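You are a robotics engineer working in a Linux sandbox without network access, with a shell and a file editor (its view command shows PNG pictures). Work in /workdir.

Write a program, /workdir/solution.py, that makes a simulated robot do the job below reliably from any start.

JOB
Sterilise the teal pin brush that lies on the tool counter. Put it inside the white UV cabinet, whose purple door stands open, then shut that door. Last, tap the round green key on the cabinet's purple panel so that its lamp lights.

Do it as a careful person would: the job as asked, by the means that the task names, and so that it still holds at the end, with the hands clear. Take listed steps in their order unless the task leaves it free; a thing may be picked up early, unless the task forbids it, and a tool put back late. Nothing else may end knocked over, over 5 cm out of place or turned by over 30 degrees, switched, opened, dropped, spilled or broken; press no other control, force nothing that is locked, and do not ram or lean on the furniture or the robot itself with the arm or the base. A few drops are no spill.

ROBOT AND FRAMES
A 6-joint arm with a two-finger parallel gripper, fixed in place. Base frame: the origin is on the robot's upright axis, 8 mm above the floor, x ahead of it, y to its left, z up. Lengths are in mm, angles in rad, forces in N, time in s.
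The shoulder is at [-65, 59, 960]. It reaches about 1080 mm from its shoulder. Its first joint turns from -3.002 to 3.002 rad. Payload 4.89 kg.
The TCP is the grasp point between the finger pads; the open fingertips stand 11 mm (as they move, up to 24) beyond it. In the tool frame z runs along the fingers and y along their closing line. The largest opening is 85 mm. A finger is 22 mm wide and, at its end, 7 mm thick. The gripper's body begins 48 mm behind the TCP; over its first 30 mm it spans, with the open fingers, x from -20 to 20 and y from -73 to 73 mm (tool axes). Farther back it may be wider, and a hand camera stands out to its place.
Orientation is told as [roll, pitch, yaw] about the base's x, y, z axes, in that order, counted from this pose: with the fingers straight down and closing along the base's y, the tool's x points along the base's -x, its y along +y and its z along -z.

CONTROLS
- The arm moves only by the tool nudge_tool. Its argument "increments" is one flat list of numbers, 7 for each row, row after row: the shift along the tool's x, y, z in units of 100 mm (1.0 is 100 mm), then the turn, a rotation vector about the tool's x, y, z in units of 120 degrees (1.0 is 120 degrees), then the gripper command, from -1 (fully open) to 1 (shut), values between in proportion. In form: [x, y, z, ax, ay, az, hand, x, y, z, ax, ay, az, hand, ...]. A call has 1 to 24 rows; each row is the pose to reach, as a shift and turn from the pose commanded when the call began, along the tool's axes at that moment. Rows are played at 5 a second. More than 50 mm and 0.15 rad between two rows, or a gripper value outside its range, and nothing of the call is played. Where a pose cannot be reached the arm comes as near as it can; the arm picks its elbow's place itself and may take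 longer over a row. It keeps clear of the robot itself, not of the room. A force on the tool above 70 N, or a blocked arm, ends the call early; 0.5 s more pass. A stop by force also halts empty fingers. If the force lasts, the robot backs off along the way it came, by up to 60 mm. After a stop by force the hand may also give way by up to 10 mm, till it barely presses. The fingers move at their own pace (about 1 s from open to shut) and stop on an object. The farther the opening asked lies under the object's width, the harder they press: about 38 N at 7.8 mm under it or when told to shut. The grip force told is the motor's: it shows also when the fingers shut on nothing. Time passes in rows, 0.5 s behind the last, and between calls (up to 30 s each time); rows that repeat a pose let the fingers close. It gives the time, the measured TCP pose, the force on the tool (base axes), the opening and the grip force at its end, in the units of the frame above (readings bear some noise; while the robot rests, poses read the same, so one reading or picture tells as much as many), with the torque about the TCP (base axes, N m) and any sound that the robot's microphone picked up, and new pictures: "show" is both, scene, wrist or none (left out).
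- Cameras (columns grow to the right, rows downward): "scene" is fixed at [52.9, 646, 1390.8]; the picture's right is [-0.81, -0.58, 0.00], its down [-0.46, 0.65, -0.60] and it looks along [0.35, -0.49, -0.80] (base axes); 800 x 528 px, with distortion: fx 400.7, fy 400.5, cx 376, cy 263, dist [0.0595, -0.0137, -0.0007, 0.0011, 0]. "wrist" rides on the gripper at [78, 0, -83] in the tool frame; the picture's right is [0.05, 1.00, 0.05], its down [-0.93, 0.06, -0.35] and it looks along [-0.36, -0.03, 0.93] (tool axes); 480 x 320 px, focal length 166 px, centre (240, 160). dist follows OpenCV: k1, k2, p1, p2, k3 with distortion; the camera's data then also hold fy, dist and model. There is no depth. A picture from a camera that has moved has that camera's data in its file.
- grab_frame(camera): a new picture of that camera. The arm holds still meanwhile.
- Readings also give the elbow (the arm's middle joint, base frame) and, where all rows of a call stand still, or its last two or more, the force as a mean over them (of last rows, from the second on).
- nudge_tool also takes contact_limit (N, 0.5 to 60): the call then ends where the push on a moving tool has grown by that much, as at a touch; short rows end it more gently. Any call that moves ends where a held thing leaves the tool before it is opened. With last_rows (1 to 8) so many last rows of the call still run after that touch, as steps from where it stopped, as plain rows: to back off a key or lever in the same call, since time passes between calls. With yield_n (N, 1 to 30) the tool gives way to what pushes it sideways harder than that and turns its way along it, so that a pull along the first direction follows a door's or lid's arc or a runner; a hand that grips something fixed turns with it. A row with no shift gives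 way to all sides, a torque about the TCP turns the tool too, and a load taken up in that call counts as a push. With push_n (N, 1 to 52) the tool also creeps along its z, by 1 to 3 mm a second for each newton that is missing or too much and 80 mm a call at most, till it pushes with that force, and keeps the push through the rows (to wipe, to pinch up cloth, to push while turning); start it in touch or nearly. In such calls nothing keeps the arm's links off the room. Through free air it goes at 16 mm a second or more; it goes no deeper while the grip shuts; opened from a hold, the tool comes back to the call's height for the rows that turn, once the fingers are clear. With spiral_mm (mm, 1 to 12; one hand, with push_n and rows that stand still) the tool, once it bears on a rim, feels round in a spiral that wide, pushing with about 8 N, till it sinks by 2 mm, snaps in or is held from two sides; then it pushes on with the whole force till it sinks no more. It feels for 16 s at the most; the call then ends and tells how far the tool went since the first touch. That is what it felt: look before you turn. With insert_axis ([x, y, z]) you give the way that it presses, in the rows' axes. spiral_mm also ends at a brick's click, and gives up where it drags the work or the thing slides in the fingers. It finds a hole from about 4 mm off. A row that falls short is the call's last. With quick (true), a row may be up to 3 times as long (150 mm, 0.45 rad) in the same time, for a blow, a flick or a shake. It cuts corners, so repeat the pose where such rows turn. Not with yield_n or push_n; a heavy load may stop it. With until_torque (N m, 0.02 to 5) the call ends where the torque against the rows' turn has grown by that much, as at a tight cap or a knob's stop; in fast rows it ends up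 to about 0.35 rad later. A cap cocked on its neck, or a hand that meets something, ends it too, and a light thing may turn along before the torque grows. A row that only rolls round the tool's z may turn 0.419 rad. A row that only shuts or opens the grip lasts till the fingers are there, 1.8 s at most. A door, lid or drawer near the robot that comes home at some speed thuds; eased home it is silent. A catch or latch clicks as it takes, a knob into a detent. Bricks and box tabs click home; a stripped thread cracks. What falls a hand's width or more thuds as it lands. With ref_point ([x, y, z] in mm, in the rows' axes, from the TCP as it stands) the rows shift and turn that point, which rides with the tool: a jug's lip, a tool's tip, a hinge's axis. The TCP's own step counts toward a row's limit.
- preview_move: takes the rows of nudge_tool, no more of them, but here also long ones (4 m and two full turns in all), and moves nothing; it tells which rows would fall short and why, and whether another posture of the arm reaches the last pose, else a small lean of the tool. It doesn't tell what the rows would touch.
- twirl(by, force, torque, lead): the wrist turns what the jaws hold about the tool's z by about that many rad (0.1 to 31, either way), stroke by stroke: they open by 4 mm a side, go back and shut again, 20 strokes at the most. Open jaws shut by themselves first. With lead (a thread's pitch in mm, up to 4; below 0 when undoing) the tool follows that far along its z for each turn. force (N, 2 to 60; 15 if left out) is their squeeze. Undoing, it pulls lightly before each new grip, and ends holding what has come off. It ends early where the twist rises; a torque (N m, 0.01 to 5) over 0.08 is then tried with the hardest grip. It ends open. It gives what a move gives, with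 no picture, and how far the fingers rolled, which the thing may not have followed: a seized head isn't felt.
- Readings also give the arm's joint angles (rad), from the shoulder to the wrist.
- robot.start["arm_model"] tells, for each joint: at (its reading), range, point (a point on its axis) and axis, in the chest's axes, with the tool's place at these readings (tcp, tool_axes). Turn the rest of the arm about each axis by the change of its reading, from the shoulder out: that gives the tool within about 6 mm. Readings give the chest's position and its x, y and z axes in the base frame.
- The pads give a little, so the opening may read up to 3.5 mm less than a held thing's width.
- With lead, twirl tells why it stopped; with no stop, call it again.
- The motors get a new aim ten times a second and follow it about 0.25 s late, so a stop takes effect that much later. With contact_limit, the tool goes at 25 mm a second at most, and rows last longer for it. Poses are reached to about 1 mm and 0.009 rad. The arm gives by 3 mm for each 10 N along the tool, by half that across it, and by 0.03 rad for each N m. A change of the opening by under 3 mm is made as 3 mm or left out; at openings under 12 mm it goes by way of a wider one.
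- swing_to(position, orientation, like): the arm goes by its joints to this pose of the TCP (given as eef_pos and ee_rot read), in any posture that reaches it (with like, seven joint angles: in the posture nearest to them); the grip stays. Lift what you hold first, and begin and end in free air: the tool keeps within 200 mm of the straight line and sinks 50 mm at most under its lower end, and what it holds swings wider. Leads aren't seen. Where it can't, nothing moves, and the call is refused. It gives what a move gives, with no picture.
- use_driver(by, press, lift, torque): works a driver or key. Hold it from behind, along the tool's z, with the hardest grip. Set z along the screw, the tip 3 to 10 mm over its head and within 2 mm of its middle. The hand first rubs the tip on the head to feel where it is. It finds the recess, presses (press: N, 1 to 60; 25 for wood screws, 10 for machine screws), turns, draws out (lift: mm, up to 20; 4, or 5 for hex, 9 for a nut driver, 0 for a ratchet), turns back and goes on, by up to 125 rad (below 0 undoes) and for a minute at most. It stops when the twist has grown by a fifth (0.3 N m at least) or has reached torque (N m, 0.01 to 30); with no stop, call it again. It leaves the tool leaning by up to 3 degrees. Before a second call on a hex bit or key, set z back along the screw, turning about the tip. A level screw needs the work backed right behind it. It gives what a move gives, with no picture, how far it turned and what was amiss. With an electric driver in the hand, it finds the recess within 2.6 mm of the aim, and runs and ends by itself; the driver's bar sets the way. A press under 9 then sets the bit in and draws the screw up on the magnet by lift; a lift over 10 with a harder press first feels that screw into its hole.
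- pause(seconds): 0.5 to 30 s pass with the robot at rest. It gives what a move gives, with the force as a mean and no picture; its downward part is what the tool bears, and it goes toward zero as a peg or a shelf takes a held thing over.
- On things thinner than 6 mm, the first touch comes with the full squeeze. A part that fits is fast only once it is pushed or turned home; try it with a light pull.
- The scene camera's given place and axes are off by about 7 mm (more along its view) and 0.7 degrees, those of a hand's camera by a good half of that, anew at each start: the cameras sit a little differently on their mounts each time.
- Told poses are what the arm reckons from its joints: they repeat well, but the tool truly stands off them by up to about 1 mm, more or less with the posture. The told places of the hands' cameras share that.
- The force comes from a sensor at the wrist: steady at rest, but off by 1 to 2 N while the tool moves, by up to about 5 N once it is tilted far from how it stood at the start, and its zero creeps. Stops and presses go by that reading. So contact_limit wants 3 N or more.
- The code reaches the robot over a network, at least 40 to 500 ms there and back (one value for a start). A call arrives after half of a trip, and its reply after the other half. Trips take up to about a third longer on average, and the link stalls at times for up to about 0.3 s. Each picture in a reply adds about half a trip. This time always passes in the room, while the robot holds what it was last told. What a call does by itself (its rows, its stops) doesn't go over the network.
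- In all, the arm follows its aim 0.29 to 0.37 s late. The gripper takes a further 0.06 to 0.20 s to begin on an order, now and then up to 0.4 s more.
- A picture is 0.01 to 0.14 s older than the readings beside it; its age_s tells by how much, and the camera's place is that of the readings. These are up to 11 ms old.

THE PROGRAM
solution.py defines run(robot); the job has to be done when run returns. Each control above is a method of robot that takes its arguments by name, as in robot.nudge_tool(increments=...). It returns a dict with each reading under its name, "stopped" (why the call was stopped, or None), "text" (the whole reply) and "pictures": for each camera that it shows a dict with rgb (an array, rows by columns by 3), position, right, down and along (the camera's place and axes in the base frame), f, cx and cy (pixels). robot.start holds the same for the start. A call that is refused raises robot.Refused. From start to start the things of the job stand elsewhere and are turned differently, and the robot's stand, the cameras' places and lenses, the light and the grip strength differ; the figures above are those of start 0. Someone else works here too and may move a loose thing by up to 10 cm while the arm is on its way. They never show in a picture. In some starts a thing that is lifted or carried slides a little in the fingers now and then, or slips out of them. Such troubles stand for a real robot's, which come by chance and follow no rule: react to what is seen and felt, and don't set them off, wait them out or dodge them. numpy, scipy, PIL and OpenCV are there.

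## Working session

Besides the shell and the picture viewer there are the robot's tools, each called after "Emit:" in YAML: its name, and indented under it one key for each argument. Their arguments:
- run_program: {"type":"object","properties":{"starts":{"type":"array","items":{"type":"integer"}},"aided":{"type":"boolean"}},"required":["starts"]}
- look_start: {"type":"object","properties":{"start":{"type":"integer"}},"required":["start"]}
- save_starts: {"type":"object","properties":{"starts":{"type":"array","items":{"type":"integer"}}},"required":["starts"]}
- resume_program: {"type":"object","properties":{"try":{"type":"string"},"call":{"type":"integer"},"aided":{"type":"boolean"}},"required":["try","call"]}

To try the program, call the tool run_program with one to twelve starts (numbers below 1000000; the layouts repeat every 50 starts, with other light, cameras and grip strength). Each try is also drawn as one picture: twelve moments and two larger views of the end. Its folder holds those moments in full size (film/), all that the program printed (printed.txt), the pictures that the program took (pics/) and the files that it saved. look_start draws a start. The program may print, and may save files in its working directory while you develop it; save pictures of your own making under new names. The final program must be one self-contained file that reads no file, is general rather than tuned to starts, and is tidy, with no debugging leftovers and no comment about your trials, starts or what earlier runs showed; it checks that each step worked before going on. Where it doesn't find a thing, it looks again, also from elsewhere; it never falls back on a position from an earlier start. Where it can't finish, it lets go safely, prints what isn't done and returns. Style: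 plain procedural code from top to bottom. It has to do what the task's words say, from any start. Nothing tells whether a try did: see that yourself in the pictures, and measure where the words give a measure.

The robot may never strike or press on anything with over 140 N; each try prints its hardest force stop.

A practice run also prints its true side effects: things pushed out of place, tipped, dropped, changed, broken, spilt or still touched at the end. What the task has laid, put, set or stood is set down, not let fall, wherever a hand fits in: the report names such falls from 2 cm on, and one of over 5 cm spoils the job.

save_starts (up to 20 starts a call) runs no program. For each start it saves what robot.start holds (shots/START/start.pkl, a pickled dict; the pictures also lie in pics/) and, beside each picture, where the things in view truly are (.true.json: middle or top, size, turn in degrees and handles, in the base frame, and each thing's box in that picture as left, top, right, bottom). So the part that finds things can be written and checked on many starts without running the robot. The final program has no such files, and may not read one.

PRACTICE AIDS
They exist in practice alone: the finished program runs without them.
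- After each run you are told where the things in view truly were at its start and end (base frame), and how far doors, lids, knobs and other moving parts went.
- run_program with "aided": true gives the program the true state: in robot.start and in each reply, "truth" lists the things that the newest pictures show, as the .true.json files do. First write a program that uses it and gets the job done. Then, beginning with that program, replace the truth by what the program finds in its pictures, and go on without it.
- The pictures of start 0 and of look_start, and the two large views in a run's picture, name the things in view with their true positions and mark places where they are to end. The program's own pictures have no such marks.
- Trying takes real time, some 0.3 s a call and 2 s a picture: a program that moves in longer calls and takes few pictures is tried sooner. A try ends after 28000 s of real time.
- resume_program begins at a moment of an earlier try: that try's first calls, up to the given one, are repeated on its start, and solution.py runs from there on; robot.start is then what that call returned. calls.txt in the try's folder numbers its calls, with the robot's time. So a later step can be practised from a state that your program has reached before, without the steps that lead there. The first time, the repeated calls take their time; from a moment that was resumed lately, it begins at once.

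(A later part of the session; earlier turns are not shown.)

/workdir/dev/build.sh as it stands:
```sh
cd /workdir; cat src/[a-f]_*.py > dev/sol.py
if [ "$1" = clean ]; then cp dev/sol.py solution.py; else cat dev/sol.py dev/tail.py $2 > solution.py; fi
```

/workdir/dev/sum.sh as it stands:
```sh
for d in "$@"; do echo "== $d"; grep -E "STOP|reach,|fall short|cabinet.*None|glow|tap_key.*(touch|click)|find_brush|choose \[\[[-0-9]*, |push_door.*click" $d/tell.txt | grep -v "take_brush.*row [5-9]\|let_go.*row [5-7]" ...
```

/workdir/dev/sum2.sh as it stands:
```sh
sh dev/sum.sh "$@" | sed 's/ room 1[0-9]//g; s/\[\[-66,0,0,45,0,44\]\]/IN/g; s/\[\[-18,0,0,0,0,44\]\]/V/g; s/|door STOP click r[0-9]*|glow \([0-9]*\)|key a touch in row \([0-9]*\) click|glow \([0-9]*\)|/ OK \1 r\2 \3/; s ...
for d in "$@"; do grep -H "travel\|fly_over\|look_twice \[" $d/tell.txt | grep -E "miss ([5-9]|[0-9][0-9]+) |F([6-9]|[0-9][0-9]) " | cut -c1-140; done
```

Emit:
run_program:
  starts: [228,229,233,234,235,202,204,218,225,230,231,232]

```text
start 228: the program ran to its end; ended at 160 s after 79 calls; force stops 0; side effects: none; picture: runs/018_start228/film.png
truly, at the start (base frame, mm): pin brush middle [511.0, -215.0, 929.0], turned -177.0 degrees; uv cabinet top [756.0, -378.0, 924.0], turned -135.0 degrees; uv cabinet door middle [690.0, -48.0, 1019.0], turned to 105.0 degrees (shut 0.0, open 105.0); uv cabinet start button middle [531.0, -439.0, 976.0], slid to -0.0 (shut 0.0, open 4.0)
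truly, at the end (base frame, mm): uv cabinet door middle [667.0, -295.0, 1017.0], turned to 0.0 degrees (shut 0.0, open 105.0); uv cabinet start button middle [531.0, -438.0, 974.0], slid to -0.0 (shut 0.0, open 4.0); uv cabinet middle [731.0, -419.0, 1016.0], turned -135.0 degrees; coarse comb middle [671.0, -4.0, 916.0], turned 60.0 degrees
truly, parts that move: uv cabinet door turns from 0 (shut) to 105 (open) degrees: 105 at the start, -0 to 105 on the way, 0 at the end; uv cabinet start button slides from 0 (shut) to 4 (open) mm: -0 at the start, -0 to -0 on the way, -0 at the end; ultrasonic bath button slides from 0 (shut) to 4 (open) mm: -0 at the start, -0 to -0 on the way, -0 at the end
Done: the brush is inside, the door is shut and the lamp is lit.

start 229: the program ran to its end; ended at 132 s after 75 calls; force stops 0; side effects: none; picture: runs/018_start229/film.png
truly, at the start (base frame, mm): pin brush middle [230.0, -471.0, 935.0], turned -91.0 degrees; uv cabinet door middle [312.0, -382.0, 1023.0], turned to 98.6 degrees (shut 0.0, open 105.0); uv cabinet start button middle [159.0, -761.0, 981.0], slid to -0.0 (shut 0.0, open 4.0); empty bottle middle [455.0, -359.0, 1002.0], turned 79.0 degrees; water beaker middle [665.0, -161.0, 985.0], turned 45.0 degrees; face comb middle [479.0, -166.0, 922.0], turned 1.0 degrees; ultrasonic bath button middle [531.0, -408.0, 975.0], slid to -0.0 (shut 0.0, open 4.0); coarse comb middle [392.0, -307.0, 922.0], turned 37.0 degrees; ultrasonic bath middle [649.0, -410.0, 997.0], turned -136.0 degrees; towel warmer button middle [824.0, -71.0, 981.0], slid to -0.0 (shut 0.0, open 4.0)
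truly, at the end (base frame, mm): uv cabinet door middle [298.0, -620.0, 1023.0], turned to 0.0 degrees (shut 0.0, open 105.0); uv cabinet start button middle [159.0, -761.0, 981.0], slid to -0.0 (shut 0.0, open 4.0); neutral shampoo bottle middle [-20.0, -606.0, 1023.0], turned 156.0 degrees; uv cabinet middle [360.0, -745.0, 1023.0], turned -136.0 degrees
truly, parts that move: uv cabinet door turns from 0 (shut) to 105 (open) degrees: 98.6 at the start, -0 to 98.6 on the way, 0 at the end; uv cabinet start button slides from 0 (shut) to 4 (open) mm: -0 at the start, -0 to -0 on the way, -0 at the end; ultrasonic bath button slides from 0 (shut) to 4 (open) mm: -0 at the start, -0 to -0 on the way, -0 at the end; towel warmer button slides from 0 (shut) to 4 (open) mm: -0 at the start, -0 to -0 on the way, -0 at the end
Done: the brush is inside, the door is shut and the lamp is lit.

start 233: the program ran to its end; ended at 141 s after 72 calls; force stops 0; side effects: none; picture: runs/018_start233/film.png
truly, at the start (base frame, mm): pin brush middle [482.0, -245.0, 948.0], turned 62.0 degrees; uv cabinet top [782.0, -312.0, 942.0], turned -135.0 degrees; uv cabinet door middle [716.0, 26.0, 1039.0], turned to 105.0 degrees (shut 0.0, open 105.0); uv cabinet start button middle [551.0, -372.0, 995.0], slid to -0.0 (shut 0.0, open 4.0); coarse comb middle [704.0, 108.0, 934.0], turned 40.0 degrees; ultrasonic bath button middle [925.0, -8.0, 988.0], slid to -0.0 (shut 0.0, open 4.0); coat dye box middle [895.0, 153.0, 993.0], turned 175.0 degrees; uv cabinet middle [756.0, -354.0, 1037.0], turned -135.0 degrees
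truly, at the end (base frame, mm): uv cabinet door middle [691.0, -227.0, 1037.0], turned to 0.0 degrees (shut 0.0, open 105.0); uv cabinet start button middle [551.0, -372.0, 994.0], slid to -0.0 (shut 0.0, open 4.0); uv cabinet middle [756.0, -353.0, 1037.0], turned -135.0 degrees
truly, parts that move: uv cabinet door turns from 0 (shut) to 105 (open) degrees: 105 at the start, -0 to 105 on the way, 0 at the end; uv cabinet start button slides from 0 (shut) to 4 (open) mm: -0 at the start, -0 to -0 on the way, -0 at the end; ultrasonic bath button slides from 0 (shut) to 4 (open) mm: -0 at the start, -0 to -0 on the way, -0 at the end
Done: the brush is inside, the door is shut and the lamp is lit.

start 234: the program ran to its end; ended at 206 s after 109 calls; force stops 0; side effects: none; picture: runs/018_start234/film.png
truly, at the start (base frame, mm): pin brush middle [556.0, -218.0, 876.0], turned 48.0 degrees; uv cabinet top [823.0, -412.0, 871.0], turned -136.0 degrees; uv cabinet door middle [769.0, -99.0, 960.0], turned to 105.0 degrees (shut 0.0, open 105.0); uv cabinet start button middle [609.0, -462.0, 919.0], slid to -0.0 (shut 0.0, open 4.0)
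truly, at the end (base frame, mm): uv cabinet door middle [742.0, -332.0, 958.0], turned to 0.0 degrees (shut 0.0, open 105.0); uv cabinet start button middle [610.0, -463.0, 918.0], slid to -0.0 (shut 0.0, open 4.0); uv cabinet middle [799.0, -450.0, 957.0], turned -136.0 degrees; coarse comb middle [776.0, -94.0, 863.0], turned 58.0 degrees; coconut cologne bottle middle [892.0, -68.0, 928.0], turned 18.0 degrees
truly, parts that move: uv cabinet door turns from 0 (shut) to 105 (open) degrees: 105 at the start, 0 to 105 on the way, 0 at the end; uv cabinet start button slides from 0 (shut) to 4 (open) mm: -0 at the start, -0 to -0 on the way, -0 at the end; bowl cupboard door turns from 0 (shut) to 105 (open) degrees: 0 at the start, 0 to 0 on the way, 0 at the end
Done: the brush is inside, the door is shut and the lamp is lit.

start 235: the program ran to its end; ended at 161 s after 72 calls; force stops 0; side effects: none; picture: runs/018_start235/film.png
truly, at the start (base frame, mm): pin brush middle [444.0, 322.0, 939.0], turned 141.0 degrees; uv cabinet top [787.0, 334.0, 933.0], turned -90.0 degrees; uv cabinet door middle [506.0, 528.0, 1030.0], turned to 105.0 degrees (shut 0.0, open 105.0); uv cabinet start button middle [666.0, 131.0, 986.0], slid to -0.0 (shut 0.0, open 4.0); coarse comb middle [444.0, 609.0, 925.0], turned 106.0 degrees
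truly, at the end (base frame, mm): uv cabinet door middle [664.0, 331.0, 1028.0], turned to 0.0 degrees (shut 0.0, open 105.0); uv cabinet start button middle [666.0, 131.0, 985.0], slid to -0.0 (shut 0.0, open 4.0); uv cabinet middle [797.0, 287.0, 1027.0], turned -91.0 degrees
truly, parts that move: uv cabinet door turns from 0 (shut) to 105 (open) degrees: 105 at the start, -0 to 105 on the way, 0 at the end; uv cabinet start button slides from 0 (shut) to 4 (open) mm: -0 at the start, -0 to -0 on the way, -0 at the end
Done: the brush is inside, the door is shut and the lamp is lit.

start 202: the program ran to its end; ended at 146 s after 72 calls; force stops 0; side effects: none; picture: runs/018_start202/film.png
truly, at the start (base frame, mm): pin brush middle [590.0, -141.0, 944.0], turned 96.0 degrees; uv cabinet top [770.0, -343.0, 938.0], turned -142.0 degrees; uv cabinet door middle [744.0, 3.0, 1037.0], turned to 105.0 degrees (shut 0.0, open 105.0); uv cabinet start button middle [531.0, -376.0, 992.0], slid to -0.0 (shut 0.0, open 4.0); uv cabinet middle [739.0, -381.0, 1034.0], turned -142.0 degrees
truly, at the end (base frame, mm): uv cabinet door middle [689.0, -247.0, 1034.0], turned to 0.0 degrees (shut 0.0, open 105.0); uv cabinet start button middle [531.0, -376.0, 991.0], slid to -0.0 (shut 0.0, open 4.0); uv cabinet middle [739.0, -381.0, 1034.0], turned -142.0 degrees
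truly, parts that move: uv cabinet door turns from 0 (shut) to 105 (open) degrees: 105 at the start, 0 to 105 on the way, 0 at the end; uv cabinet start button slides from 0 (shut) to 4 (open) mm: -0 at the start, -0 to -0 on the way, -0 at the end; ultrasonic bath button slides from 0 (shut) to 4 (open) mm: -0 at the start, -0 to -0 on the way, -0 at the end
Done: the brush is inside, the door is shut and the lamp is lit.

start 204: the program ran to its end; ended at 134 s after 64 calls; force stops 0; side effects: none; picture: runs/018_start204/film.png
truly, at the start (base frame, mm): pin brush middle [689.0, 26.0, 951.0], turned 88.0 degrees; uv cabinet top [771.0, 338.0, 944.0], turned -39.0 degrees; uv cabinet door middle [463.0, 212.0, 1040.0], turned to 93.5 degrees (shut 0.0, open 105.0); uv cabinet start button middle [856.0, 115.0, 997.0], slid to -0.0 (shut 0.0, open 4.0); shine spray bottle middle [419.0, 359.0, 1029.0], turned -148.0 degrees; coarse comb middle [344.0, 308.0, 937.0], turned 94.0 degrees; face comb middle [220.0, 345.0, 937.0], turned 177.0 degrees; ultrasonic bath button middle [451.0, 448.0, 991.0], slid to -0.0 (shut 0.0, open 4.0); ultrasonic bath middle [439.0, 567.0, 1013.0], turned -39.0 degrees; water beaker middle [185.0, 574.0, 1001.0], turned 148.0 degrees
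truly, at the end (base frame, mm): uv cabinet door middle [696.0, 238.0, 1040.0], turned to 0.0 degrees (shut 0.0, open 105.0); uv cabinet start button middle [856.0, 115.0, 997.0], slid to -0.0 (shut 0.0, open 4.0); uv cabinet middle [815.0, 317.0, 1040.0], turned -39.0 degrees
truly, parts that move: uv cabinet door turns from 0 (shut) to 105 (open) degrees: 93.5 at the start, -0 to 93.5 on the way, 0 at the end; uv cabinet start button slides from 0 (shut) to 4 (open) mm: -0 at the start, -0 to -0 on the way, -0 at the end; ultrasonic bath button slides from 0 (shut) to 4 (open) mm: -0 at the start, -0 to -0 on the way, -0 at the end
Done: the brush is inside, the door is shut and the lamp is lit.

start 218: the program ran to its end; ended at 140 s after 72 calls; force stops 0; side effects: none; picture: runs/018_start218/film.png
truly, at the start (base frame, mm): pin brush middle [580.0, 475.0, 870.0], turned 169.0 degrees; uv cabinet top [505.0, 680.0, 864.0], turned -1.0 degrees; uv cabinet door middle [340.0, 416.0, 953.0], turned to 98.5 degrees (shut 0.0, open 105.0); uv cabinet start button middle [693.0, 565.0, 913.0], slid to -0.0 (shut 0.0, open 4.0); distilled water bottle middle [145.0, 479.0, 996.0], turned 89.0 degrees; ultrasonic bath button middle [212.0, 579.0, 907.0], slid to -0.0 (shut 0.0, open 4.0); ultrasonic bath middle [135.0, 659.0, 928.0], turned -1.0 degrees; coarse comb middle [223.0, 349.0, 857.0], turned 166.0 degrees; face comb middle [10.0, 358.0, 857.0], turned 159.0 degrees; water beaker middle [-88.0, 501.0, 915.0], turned 143.0 degrees; ultrasonic bath plug middle [246.0, 905.0, 981.0], turned -1.0 degrees; ultrasonic bath cord middle [229.0, 849.0, 880.0]
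truly, at the end (base frame, mm): uv cabinet door middle [507.0, 565.0, 953.0], turned to 0.0 degrees (shut 0.0, open 105.0); uv cabinet start button middle [693.0, 565.0, 913.0], slid to -0.0 (shut 0.0, open 4.0); uv cabinet middle [549.0, 689.0, 952.0], turned -1.0 degrees
truly, parts that move: uv cabinet door turns from 0 (shut) to 105 (open) degrees: 98.5 at the start, -0 to 98.5 on the way, 0 at the end; uv cabinet start button slides from 0 (shut) to 4 (open) mm: -0 at the start, -0 to -0 on the way, -0 at the end; ultrasonic bath button slides from 0 (shut) to 4 (open) mm: -0 at the start, -0 to -0 on the way, -0 at the end; bowl cupboard door turns from 0 (shut) to 105 (open) degrees: 0 at the start, 0 to 0 on the way, 0 at the end
Done: the brush is inside, the door is shut and the lamp is lit.

start 225: the program ran to its end; ended at 187 s after 88 calls; force stops 0; side effects: none; picture: runs/018_start225/film.png
truly, at the start (base frame, mm): pin brush middle [586.0, -48.0, 878.0], turned -98.0 degrees; uv cabinet top [776.0, -290.0, 872.0], turned -131.0 degrees; uv cabinet door middle [684.0, 10.0, 961.0], turned to 100.1 degrees (shut 0.0, open 105.0); uv cabinet start button middle [567.0, -360.0, 921.0], slid to -0.0 (shut 0.0, open 4.0); uv cabinet middle [754.0, -329.0, 960.0], turned -131.0 degrees
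truly, at the end (base frame, mm): uv cabinet door middle [688.0, -218.0, 961.0], turned to 0.0 degrees (shut 0.0, open 105.0); uv cabinet start button middle [568.0, -361.0, 921.0], slid to -0.0 (shut 0.0, open 4.0); uv cabinet middle [756.0, -330.0, 960.0], turned -131.0 degrees
truly, parts that move: uv cabinet door turns from 0 (shut) to 105 (open) degrees: 100.1 at the start, 0 to 100.1 on the way, 0 at the end; uv cabinet start button slides from 0 (shut) to 4 (open) mm: -0 at the start, -0 to -0 on the way, -0 at the end; ultrasonic bath button slides from 0 (shut) to 4 (open) mm: -0 at the start, -0 to -0 on the way, -0 at the end; bowl cupboard door turns from 0 (shut) to 105 (open) degrees: 0 at the start, 0 to 0 on the way, 0 at the end
Done: the brush is inside, the door is shut and the lamp is lit.

start 230: the program ran to its end; ended at 110 s after 57 calls; force stops 0; side effects: none; picture: runs/018_start230/film.png
truly, at the start (base frame, mm): pin brush middle [570.0, 40.0, 917.0], turned -82.0 degrees; uv cabinet top [771.0, -195.0, 911.0], turned -138.0 degrees; uv cabinet door middle [725.0, 136.0, 1006.0], turned to 105.0 degrees (shut 0.0, open 105.0); uv cabinet start button middle [544.0, -242.0, 963.0], slid to -0.0 (shut 0.0, open 4.0); coarse comb middle [712.0, 201.0, 904.0], turned 24.0 degrees
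truly, at the end (base frame, mm): uv cabinet door middle [688.0, -108.0, 1004.0], turned to 0.0 degrees (shut 0.0, open 105.0); uv cabinet start button middle [544.0, -241.0, 962.0], slid to -0.0 (shut 0.0, open 4.0); uv cabinet middle [744.0, -234.0, 1003.0], turned -138.0 degrees
truly, parts that move: uv cabinet door turns from 0 (shut) to 105 (open) degrees: 105 at the start, -0 to 105 on the way, 0 at the end; uv cabinet start button slides from 0 (shut) to 4 (open) mm: -0 at the start, -0 to -0 on the way, -0 at the end; ultrasonic bath button slides from 0 (shut) to 4 (open) mm: -0 at the start, -0 to -0 on the way, -0 at the end; bowl cupboard door turns from 0 (shut) to 105 (open) degrees: 0 at the start, 0 to 0 on the way, 0 at the end
Done: the brush is inside, the door is shut and the lamp is lit.

start 231: the program ran to its end; ended at 100 s after 56 calls; force stops 0; side effects: none; picture: runs/018_start231/film.png
truly, at the start (base frame, mm): pin brush middle [629.0, -18.0, 843.0], turned -34.0 degrees; uv cabinet door middle [717.0, 110.0, 923.0], turned to 95.6 degrees (shut 0.0, open 105.0); uv cabinet start button middle [619.0, -244.0, 885.0], slid to -0.0 (shut 0.0, open 4.0)
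truly, at the end (base frame, mm): uv cabinet door middle [733.0, -102.0, 923.0], turned to 0.0 degrees (shut 0.0, open 105.0); uv cabinet start button middle [619.0, -244.0, 885.0], slid to -0.0 (shut 0.0, open 4.0); uv cabinet middle [801.0, -210.0, 923.0], turned -130.0 degrees
truly, parts that move: uv cabinet door turns from 0 (shut) to 105 (open) degrees: 95.6 at the start, -0 to 95.6 on the way, 0 at the end; uv cabinet start button slides from 0 (shut) to 4 (open) mm: -0 at the start, -0 to -0 on the way, -0 at the end; ultrasonic bath button slides from 0 (shut) to 4 (open) mm: -0 at the start, -0 to -0 on the way, -0 at the end; bowl cupboard door turns from 0 (shut) to 105 (open) degrees: 0 at the start, 0 to 0 on the way, 0 at the end
Done: the brush is inside, the door is shut and the lamp is lit.

start 232: the program ran to its end; ended at 160 s after 78 calls; force stops 0; side effects: none; picture: runs/018_start232/film.png
truly, at the start (base frame, mm): pin brush middle [513.0, 373.0, 857.0], turned 36.0 degrees; uv cabinet top [770.0, 349.0, 851.0], turned -87.0 degrees; uv cabinet door middle [500.0, 512.0, 940.0], turned to 105.0 degrees (shut 0.0, open 105.0); uv cabinet start button middle [669.0, 156.0, 900.0], slid to -0.0 (shut 0.0, open 4.0); coarse comb middle [495.0, 528.0, 844.0], turned 60.0 degrees; face comb middle [474.0, 747.0, 844.0], turned 70.0 degrees
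truly, at the end (base frame, mm): uv cabinet door middle [656.0, 340.0, 938.0], turned to 0.0 degrees (shut 0.0, open 105.0); uv cabinet start button middle [668.0, 156.0, 899.0], slid to -0.0 (shut 0.0, open 4.0); uv cabinet middle [781.0, 306.0, 938.0], turned -87.0 degrees; coarse comb middle [495.0, 527.0, 844.0], turned 61.0 degrees
truly, parts that move: uv cabinet door turns from 0 (shut) to 105 (open) degrees: 105 at the start, -0 to 105 on the way, 0 at the end; uv cabinet start button slides from 0 (shut) to 4 (open) mm: -0 at the start, -0 to -0 on the way, -0 at the end; bowl cupboard door turns from 0 (shut) to 105 (open) degrees: 0 at the start, 0 to 0 on the way, 0 at the end
Done: the brush is inside, the door is shut and the lamp is lit.
```

```bash
cd /workdir && sh dev/sum2.sh runs/018_*
```

```text
018_start202	br [-136 -168 -4] h 148 s0.91|V|staged|IN|in 0.68|br [ 124 -149 5] h 1 s0.75|door click|door STOP r10|glow 25|key a touch in row 14 click|glow 77|
018_start204	br [-158 -278 -4] h 37 s0.96|IN|br [-118 -220 -4] h 37 s0.98|IN|in 0.77|in 0.84 OK 29 r13 97
018_start218	br [ -88 -232 -4] h 79 s0.92|V|staged|IN|in 0.75|in 0.83 OK 34 r14 110
018_start225	br [-190 -92 -4] h -57 s0.90|V|staged|IN|carry_brush [ 9 -151 46]F8 w 18 STOP r17|let_go [ 9 -150 46]F6 w 18 STOP r2|br [ 64 -151 4] h 1 s0.88|br [ 62 -149 4] h 0 s0.92|IN|let_go [ 56 -152 32]F6 w 20 STOP r3|in 0.66|in 0.76 OK 28 r14 87
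018_start228	br [-161 -208 -4] h -132 s0.95|V|br [-170 -282 -4] h -130 s0.97|V|carry_brush [-126 -152 36]F1 w 21 STOP r8|let_go [-126 -152 36]F2 w 21 STOP r3|staged|IN|in 0.73|in 0.72 OK 32 r13 102
018_start229	br [-147 -102 -4] h -45 s0.98|V|br [-108 -131 -4] h -10 s0.99|[[-66,0,0,41,0,44]]|br [ 126 -172 5] h -9 s0.76|br [ 127 -172 5] h -9 s0.84 OK 27 r14 87
018_start230	br [-182 -145 -4] h -34 s0.92|IN|in 0.77|in 0.80 OK 28 r14 84
018_start231	br [-138 -159 -4] h 6 s0.89|IN|let_go [ 58 -152 36 ]F3 w 19 STOP r4|in 0.63|br [ 116 -153 5] h -0 s0.75 OK 34 r13 106
018_start232	br [-143 -114 -4] h 34 s0.93|IN|br [-174 -172 -4] h 31 s0.92|V|staged|IN|in 0.75|in 0.84 OK 31 r13 95
018_start233	br [-127 -310 -4] h 107 s0.91|V|staged|IN|in 0.76|in 0.81 OK 31 r13 94
018_start234	br [-215 -213 -4] h 94 s0.89|V|staged|IN|br [-180 -223 -4] h -3 s0.77|IN|carry_brush [-242 -216 47]F3 w 0.0 STOP stopped in row 3: the held thing left the tool|br [-181 -222 -4] h -4 s0.77|IN|let_go [ 56 -151 38]F3 w 20 STOP r3|br [ 111 -151 5] h 1 s0.79|br [ 113 -151 5] h 0 s0.79|IN|in 0.76|in 0.77|door click|door STOP r9|glow 31|key a touch in row 13 click|glow 101|
018_start235	br [-211 -166 -4] h 141 s0.92|V|staged|IN|in 0.74|br [ 133 -152 5] h 0 s0.80|door STOP click r10|glow 26|key a touch in row 12|glow 82|
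runs/018_start225/tell.txt:14 t25 look>travel [-110.4 -199.9  230.6] miss 1 F6 w 85.0 
runs/018_start225/tell.txt:35 t65 carry_brush>travel [-173.6 -154.9  108.6] miss 1 F6 w 44.9 
runs/018_start225/tell.txt:52 t101 carry_brush>travel [ -97.8 -151.7  116.7] miss 1 F6 w 44.9 
```

```bash
cd /workdir && sh dev/build.sh clean && wc -l solution.py && awk 'length>100 {print FILENAME": "FNR": "length}' src/*.py; sed -n 1,330p solution.py
```

```text
969 solution.py
"""Put the pin brush into the UV cabinet, shut its door and tap the green key.

Lengths are in mm and angles in rad. The cabinet's frame has its origin at the foot of the door's
hinge, x into the cabinet, y to the left and z up. Shapes are given in that frame at nominal size;
the actual size and place are measured in the pictures.
"""
from collections import namedtuple
from functools import partial
from itertools import product
from types import SimpleNamespace

import cv2
import numpy as np
from scipy import ndimage
from scipy.optimize import least_squares
from scipy.spatial.distance import cdist
from scipy.spatial.transform import Rotation

DEG = np.pi / 180
UP = np.array([0.0, 0.0, 1.0])
FINGERS_DOWN = np.diag([-1.0, 1.0, -1.0])

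# The robot: a corner of its shut fingertips (tool frame), where its first two axes meet, and the
# mast on its stand with the mast's head.
FINGERTIP = np.array([11.0, 7.0, 24.0])
ARM_ROOT = np.array([60.0, 0.0, 960.0])
MAST = np.array([-85.0, -180.0])
MAST_HEAD = np.array([-35.0, -180.0, 1545.0])

# A cabinet's place is the vector [x, y, z, yaw, size, door angle].
YAW, SIZE, DOOR = 3, 4, 5

# The cabinet's shape; a box is its lowest and its highest corner, the door's as when shut.
FRONT, BACK, LEFT, RIGHT = 13.3, 246.0, -8.0, -296.0
COUNTER, FLOOR, TOP = -4.4, 5.8, 201.0
COUNTER_EDGE, COUNTER_END = -300.0, -430.0
KEY = np.array([3.7, -352.0, 57.3])
PANEL = np.array([[15.0, -396.5, -2.2], [258.5, -307.2, 199.3]])
LEAF = np.array([[2.6, -302.7, 0.3], [9.8, -0.7, 198.0]])
HANDLE = np.array([[-44.0, -274.0, 35.0], [0.0, -258.0, 165.0]])
WALLS = np.array([[[FRONT, -398, COUNTER], [260, RIGHT, TOP]],
                  [[FRONT, LEFT, COUNTER], [260, 2, TOP]],
                  [[FRONT, RIGHT, TOP - 10], [260, LEFT, TOP]],
                  [[BACK, RIGHT, COUNTER], [260, LEFT, TOP]]])

# Gripper openings, and the room that is wanted round the arm.
OPEN, AJAR, SHUT = 85, 44, 0
AMPLE = 12

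# The height at which the hand crosses the work before it has been measured.
HIGH_UP = 1290.0

# Vantages for the hand camera in the cabinet's frame: the TCP, its yaw and its tilt.
FROM_AFAR = [-210, -220, 345], 0, 18 * DEG
OVERVIEW = [-130, -220, 345], 0, 10 * DEG
FROM_RIGHT = [-160, -300, 330], 75 * DEG, 15 * DEG
FROM_LEFT = [-150, -170, 320], -75 * DEG, 15 * DEG
FROM_FRONT = [-110, -200, 230], -15 * DEG, 45 * DEG
INTO_CABINET = [-70, -150, 130], 0, 25 * DEG

# A grip on the brush: its place there, the tool's yaw, tilt and way of tilt against the brush's
# heading (in degrees), and the opening to come with.
Grip = namedtuple("Grip", "along aside yaw tilt towards opening")

# The place along the brush's way in at which its head has just crossed the sill.
AT_SILL = 5


class Unfinished(Exception):
    """The job cannot go on."""


# ---------------------------------------------------------------- frames

def wrap(angle):
    return (angle + np.pi) % (2 * np.pi) - np.pi


def about_z(angle):
    c, s = np.cos(angle), np.sin(angle)
    return np.array([[c, -s, 0.0], [s, c, 0.0], [0.0, 0.0, 1.0]])


def grid(xs, ys, zs):
    return np.array(list(product(xs, ys, zs)), float)


def to_base(cabinet, points):
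    return cabinet[:3] + cabinet[SIZE] * np.asarray(points, float) @ about_z(cabinet[YAW]).T


def to_cabinet(cabinet, points):
    return (points - cabinet[:3]) @ about_z(cabinet[YAW]) / cabinet[SIZE]


def swung(points, angle):
    """Where points of the shut door are once it stands open by that angle."""
    return np.asarray(points, float) @ about_z(angle)


# ---------------------------------------------------------------- pictures

def read_picture(picture):
    """A picture's camera data and, for each colour that matters, a map from 0 to 1."""
    rgb = cv2.GaussianBlur(np.asarray(picture["rgb"], np.float32), (0, 0), 0.7)
    light = rgb.min(axis=2)
    white = np.median(rgb[light >= np.percentile(light, 70)], axis=0) + 1
    red, green, blue = np.moveaxis(rgb * 170 / white + 10, 2, 0)

    def ramp(value, low, high):
        return np.clip((value - low) / (high - low), 0, 1)

    over_red, over_blue = np.log(green / red), np.log(green / blue)
    return SimpleNamespace(
        rgb=rgb,
        position=np.array(picture["position"], float),
        axes=np.array([picture["right"], picture["down"], picture["along"]], float),
        focus=np.array([picture["f"], picture.get("fy", picture["f"])]),
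        centre=np.array([picture["cx"], picture["cy"]]) - 0.5,
        dist=np.array(picture.get("dist", np.zeros(5)), float),
        blueness=blue - green,
        purple=ramp(-over_blue, 0.15, 0.35) * ramp(-over_red, -0.25, -0.05),
        teal=ramp(over_red, 0.15, 0.45) * ramp(over_red - 2 * np.abs(over_blue), -0.1, 0.1),
        green=ramp(over_red, 0.15, 0.5) * ramp(over_blue, 0.1, 0.3),
        red=ramp(np.log(red / np.maximum(green, blue)), 0.2, 0.5),
        dark=ramp(-np.maximum(red, green), -105, -65))


def remounted(view, error):
    """The view with its camera shifted by error[:3] and turned by error[3:], in its own axes."""
    axes = Rotation.from_rotvec(error[3:]).as_matrix() @ view.axes
    return SimpleNamespace(**{**vars(view), "axes": axes,
                              "position": view.position + error[:3] @ view.axes})


def project(view, points):
    """Pixels of points in the base frame; those behind the camera fall outside the picture."""
    local = (points - view.position) @ view.axes.T
    depth = np.maximum(local[..., 2], 1.0)
    x, y = local[..., 0] / depth, local[..., 1] / depth
    k1, k2, p1, p2, k3 = view.dist
    r2 = np.minimum(x * x + y * y, 2.5)
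    radial = 1 + r2 * (k1 + r2 * (k2 + r2 * k3))
    bent = np.stack([x * radial + 2 * p1 * x * y + p2 * (r2 + 2 * x * x),
                     y * radial + 2 * p2 * x * y + p1 * (r2 + 2 * y * y)], axis=-1)
    return bent * view.focus + view.centre


def ray(view, pixel):
    bent = ((pixel - view.centre) / view.focus).reshape(1, 1, 2)
    way = np.append(cv2.undistortPoints(bent, np.eye(3), view.dist), 1) @ view.axes
    return way / np.linalg.norm(way)


def at_height(view, pixel, height):
    way = ray(view, pixel)
    return view.position + way * (height - view.position[2]) / min(way[2], -1e-3)


def sample(image, pixels, outside=0.0):
    return ndimage.map_coordinates(image, [pixels[..., 1], pixels[..., 0]], order=1, cval=outside)


def share(view, colour, points):
    """How much of that colour the view shows at the points, as a mean over the last axis."""
    return sample(colour, project(view, points)).mean(axis=-1)


def blobs(colour, least_area):
    """The middles of a colour's patches, the largest first."""
    _, _, stats, middles = cv2.connectedComponentsWithStats((colour > 0.5).astype(np.uint8))
    areas = stats[1:, cv2.CC_STAT_AREA]
    return [middles[1 + i] for i in np.argsort(-areas) if areas[i] >= least_area]


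# ---------------------------------------------------------------- finding the cabinet

def spot_cabinet(view, otherwise=None):
    """The cabinet's rough place, if the view shows it.

    Each green patch amid purple is tried as the key, at all distances and headings. One view cannot
    tell the size, so a middling one is assumed.
    """
    front = grid([FRONT], [-390, -352, -314], [6, 30, 85, 105, 152, 194]) - KEY
    top = grid([30, 85, 140, 195, 245], [-388, -316], [TOP]) - KEY
    digits = grid([FRONT], np.linspace(-378, -326, 7), [120, 128, 136]) - KEY
    around = np.vstack([grid([40, 130, 220], [-294, -200], [TOP]),
                        grid([285], [-380, -324], [TOP]),
                        grid([-5], [-380, -324], [COUNTER])]) - KEY
    leaf = grid([4], np.linspace(-290, -30, 6), [20, 100, 180])
    angles = np.arange(0, 116, 5) * DEG
    leaves = np.array([swung(leaf, angle) for angle in angles]) - KEY
    size = 0.96
    amid_purple = cv2.blur(view.purple, (31, 31))
    best, best_score = otherwise, 0.6
    for pixel in blobs(view.green + view.teal, 4):  # from afar the key blurs to teal
        if sample(amid_purple, pixel[None])[0] < 0.1:
            continue
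        keys = view.position + np.geomspace(150, 2500, 110)[:, None] * ray(view, pixel)
        for yaw in np.arange(-180, 180, 4) * DEG:
            turn = size * about_z(yaw).T
            if (keys[0] - view.position) @ turn[0] <= 0:
                continue
            doors = share(view, view.purple, keys[:, None, None] + leaves @ turn)
            scores = (share(view, view.purple, keys[:, None] + front @ turn)
                      + share(view, view.purple, keys[:, None] + top @ turn)
                      + share(view, view.red, keys[:, None] + digits @ turn)
                      - share(view, view.purple, keys[:, None] + around @ turn)
                      + doors.max(axis=1) / 2) / 3.5
            i = scores.argmax()
            if scores[i] > best_score:
                best_score = scores[i]
                best = np.r_[keys[i] - KEY @ turn, yaw, size, angles[doors[i].argmax()]]
    return best


def box_outline(box, eye, hidden_face=None):
    """Points on a box's outline as seen from eye, each with one further along and one inside."""
    faces = {(axis, side) for axis, side in product(range(3), range(2))
             if (eye[axis] - box[side, axis]) * (side - 0.5) > 0} - {hidden_face}
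    marks = []
    for (axis, side), other, end in product(sorted(faces), range(3), range(2)):
        if other != axis and (other, end) not in faces:
            along = 3 - axis - other
            for place in np.arange(box[0, along] + 12, box[1, along] - 11, 11):
                point = np.zeros(3)
                point[[axis, other, along]] = box[side, axis], box[end, other], place
                marks.append([point, point + np.eye(3)[along],
                              point + np.eye(3)[other] * (0.5 - end)])
    return np.array(marks).reshape(-1, 3, 3)


def match_outline(view, cabinet, on_door, reach):
    """Seek the purple's edge within reach pixels of the outline of the door or the panel.

    Gives the outline's points that have such an edge, the edge's pixels and its normals.
    """
    angle = cabinet[DOOR] * on_door
    eye = swung(to_cabinet(cabinet, view.position), -angle)
    marks = box_outline(LEAF, eye) if on_door else box_outline(PANEL, eye, hidden_face=(1, 1))
    pixels, further, inside = project(view, to_base(cabinet, swung(marks, angle))).swapaxes(0, 1)
    normals = (further - pixels)[:, ::-1] * [1, -1]
    normals *= np.sign(np.sum(normals * (pixels - inside), axis=1, keepdims=True))
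    normals /= np.linalg.norm(normals, axis=1, keepdims=True) + 1e-9
    steps = np.arange(-reach, reach + 0.1, 0.2)
    lines = pixels[:, None] + steps[:, None] * normals[:, None]
    across = normals[:, None]
    fall = sample(view.blueness, lines - across) - sample(view.blueness, lines + across)
    fall *= ((sample(view.purple, lines - 2.5 * across) > 0.5)
             & (sample(view.purple, lines + 2.5 * across, outside=1.0) < 0.5))
    peak = fall.argmax(axis=1)
    good = (fall.max(axis=1) > 8) & (peak > 0) & (peak < len(steps) - 1)
    glare = 0.3 * normals[good]  # bright surroundings bleed over the darker purple
    return marks[good, 0], lines[good, peak[good]] + glare, normals[good]


def fit_cabinet(views, cabinet, leeway):
    """Fit the cabinet's place and the camera's mounting error to the purple edges and the key.

    leeway tells how far each of these twelve numbers is expected to change. Gives both, or None
    twice where too little of the cabinet agrees with the fit.
    """
    first = np.r_[cabinet, np.zeros(6)]

    def misfit(change, matches):
        place, error = np.split(first + change * leeway, 2)
        moved = [remounted(view, error) for view in views]
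        gaps = [0.3 * change]
        for i, on_door, points, pixels, normals in matches:
            seen = project(moved[i], to_base(place, swung(points, place[DOOR] * on_door)))
            gaps.append(np.sum((seen - pixels) * normals, axis=1) * (0.3 if on_door else 0.5))
        return np.concatenate(gaps)

    change = np.zeros(12)
    for reach in (14, 9, 5, 3, 3):
        place, error = np.split(first + change * leeway, 2)
        matches = []
        for i, view in enumerate(remounted(view, error) for view in views):
            matches += [(i, on_door, *match_outline(view, place, on_door, reach))
                        for on_door in (False, True)]
            middle = KEY + [5, 0, 0]
            matches += [(i, False, np.array([middle, middle]), pixel, 3 * np.eye(2))
                        for pixel in blobs(view.green, 8)
                        if np.linalg.norm(pixel - project(view, to_base(place, middle))) < reach]
        fit = least_squares(misfit, change, loss="soft_l1", f_scale=0.4, args=(matches,))
        change = fit.x
    if np.sum(np.abs(fit.fun[12:]) < 0.6) < 45 * len(views):
        return None, None
    return np.split(first + change * leeway, 2)


# ---------------------------------------------------------------- finding the brush and clutter

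def on_brush(brush, size, points):
    """Base-frame places of points on a brush [x, y, z of its feet, heading], or on many."""
    brush = np.asarray(brush)[..., None, :]
    c, s = np.cos(brush[..., 3]), np.sin(brush[..., 3])
    x, y, z = size * np.asarray(points, float).T
    return brush[..., :3] + np.stack([c * x - s * y, s * x + c * y, z + 0 * c], axis=-1)


def along_handle(xs, ys):
    """Points on the round handle's upper side, or beside it level with its rising axis."""
    points = grid(xs, ys, [19.0])
    points[:, 2] += 0.07 * points[:, 0] + np.sqrt(np.maximum(10 ** 2 - points[:, 1] ** 2, 0))
    return points


def brush_score(view, brushes, size):
    """How well each brush matches the teal head, neck and cap and the black sleeve (0 to 1)."""
    head = grid([39, 51, 64, 77, 89], np.linspace(-37, 37, 5), [28])
    neck = along_handle([-2, 6, 14, 22, 30], [-7, 0, 7])
    cap = along_handle([-91, -87], [-6, 0, 6])
    sleeve = along_handle(np.linspace(-78, -13, 7), [-8, 0, 8])
    beside_sleeve = along_handle(np.linspace(-78, -13, 7), [-15, 15])
    beside_teal = np.vstack([grid([42, 64, 86], [-47, 47], [28]),
                             grid([28, 100], [-34, -22, 22, 34], [28]),
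                             along_handle([-88, 2, 14], [-15, 15]), [[-99, 0, 6]]])

    def seen(colour, points):
        return share(view, colour, on_brush(brushes, size, points))

    return (0.25 * seen(view.teal, head) + 0.3 * seen(view.teal, neck) + 0.15 * seen(view.teal, cap)
            + 0.3 * seen(view.dark, sleeve) - 0.1 * seen(view.dark, beside_sleeve)
            - 0.35 * seen(view.teal, beside_teal) - 0.35 * seen(view.teal, sleeve))


def climb(score, best, steps):
    """Improve best by ever smaller steps along its axes and their diagonals."""
    moves = np.unique(np.array(list(product((-1, 0, 1), repeat=len(best)))) * steps, axis=0)
```

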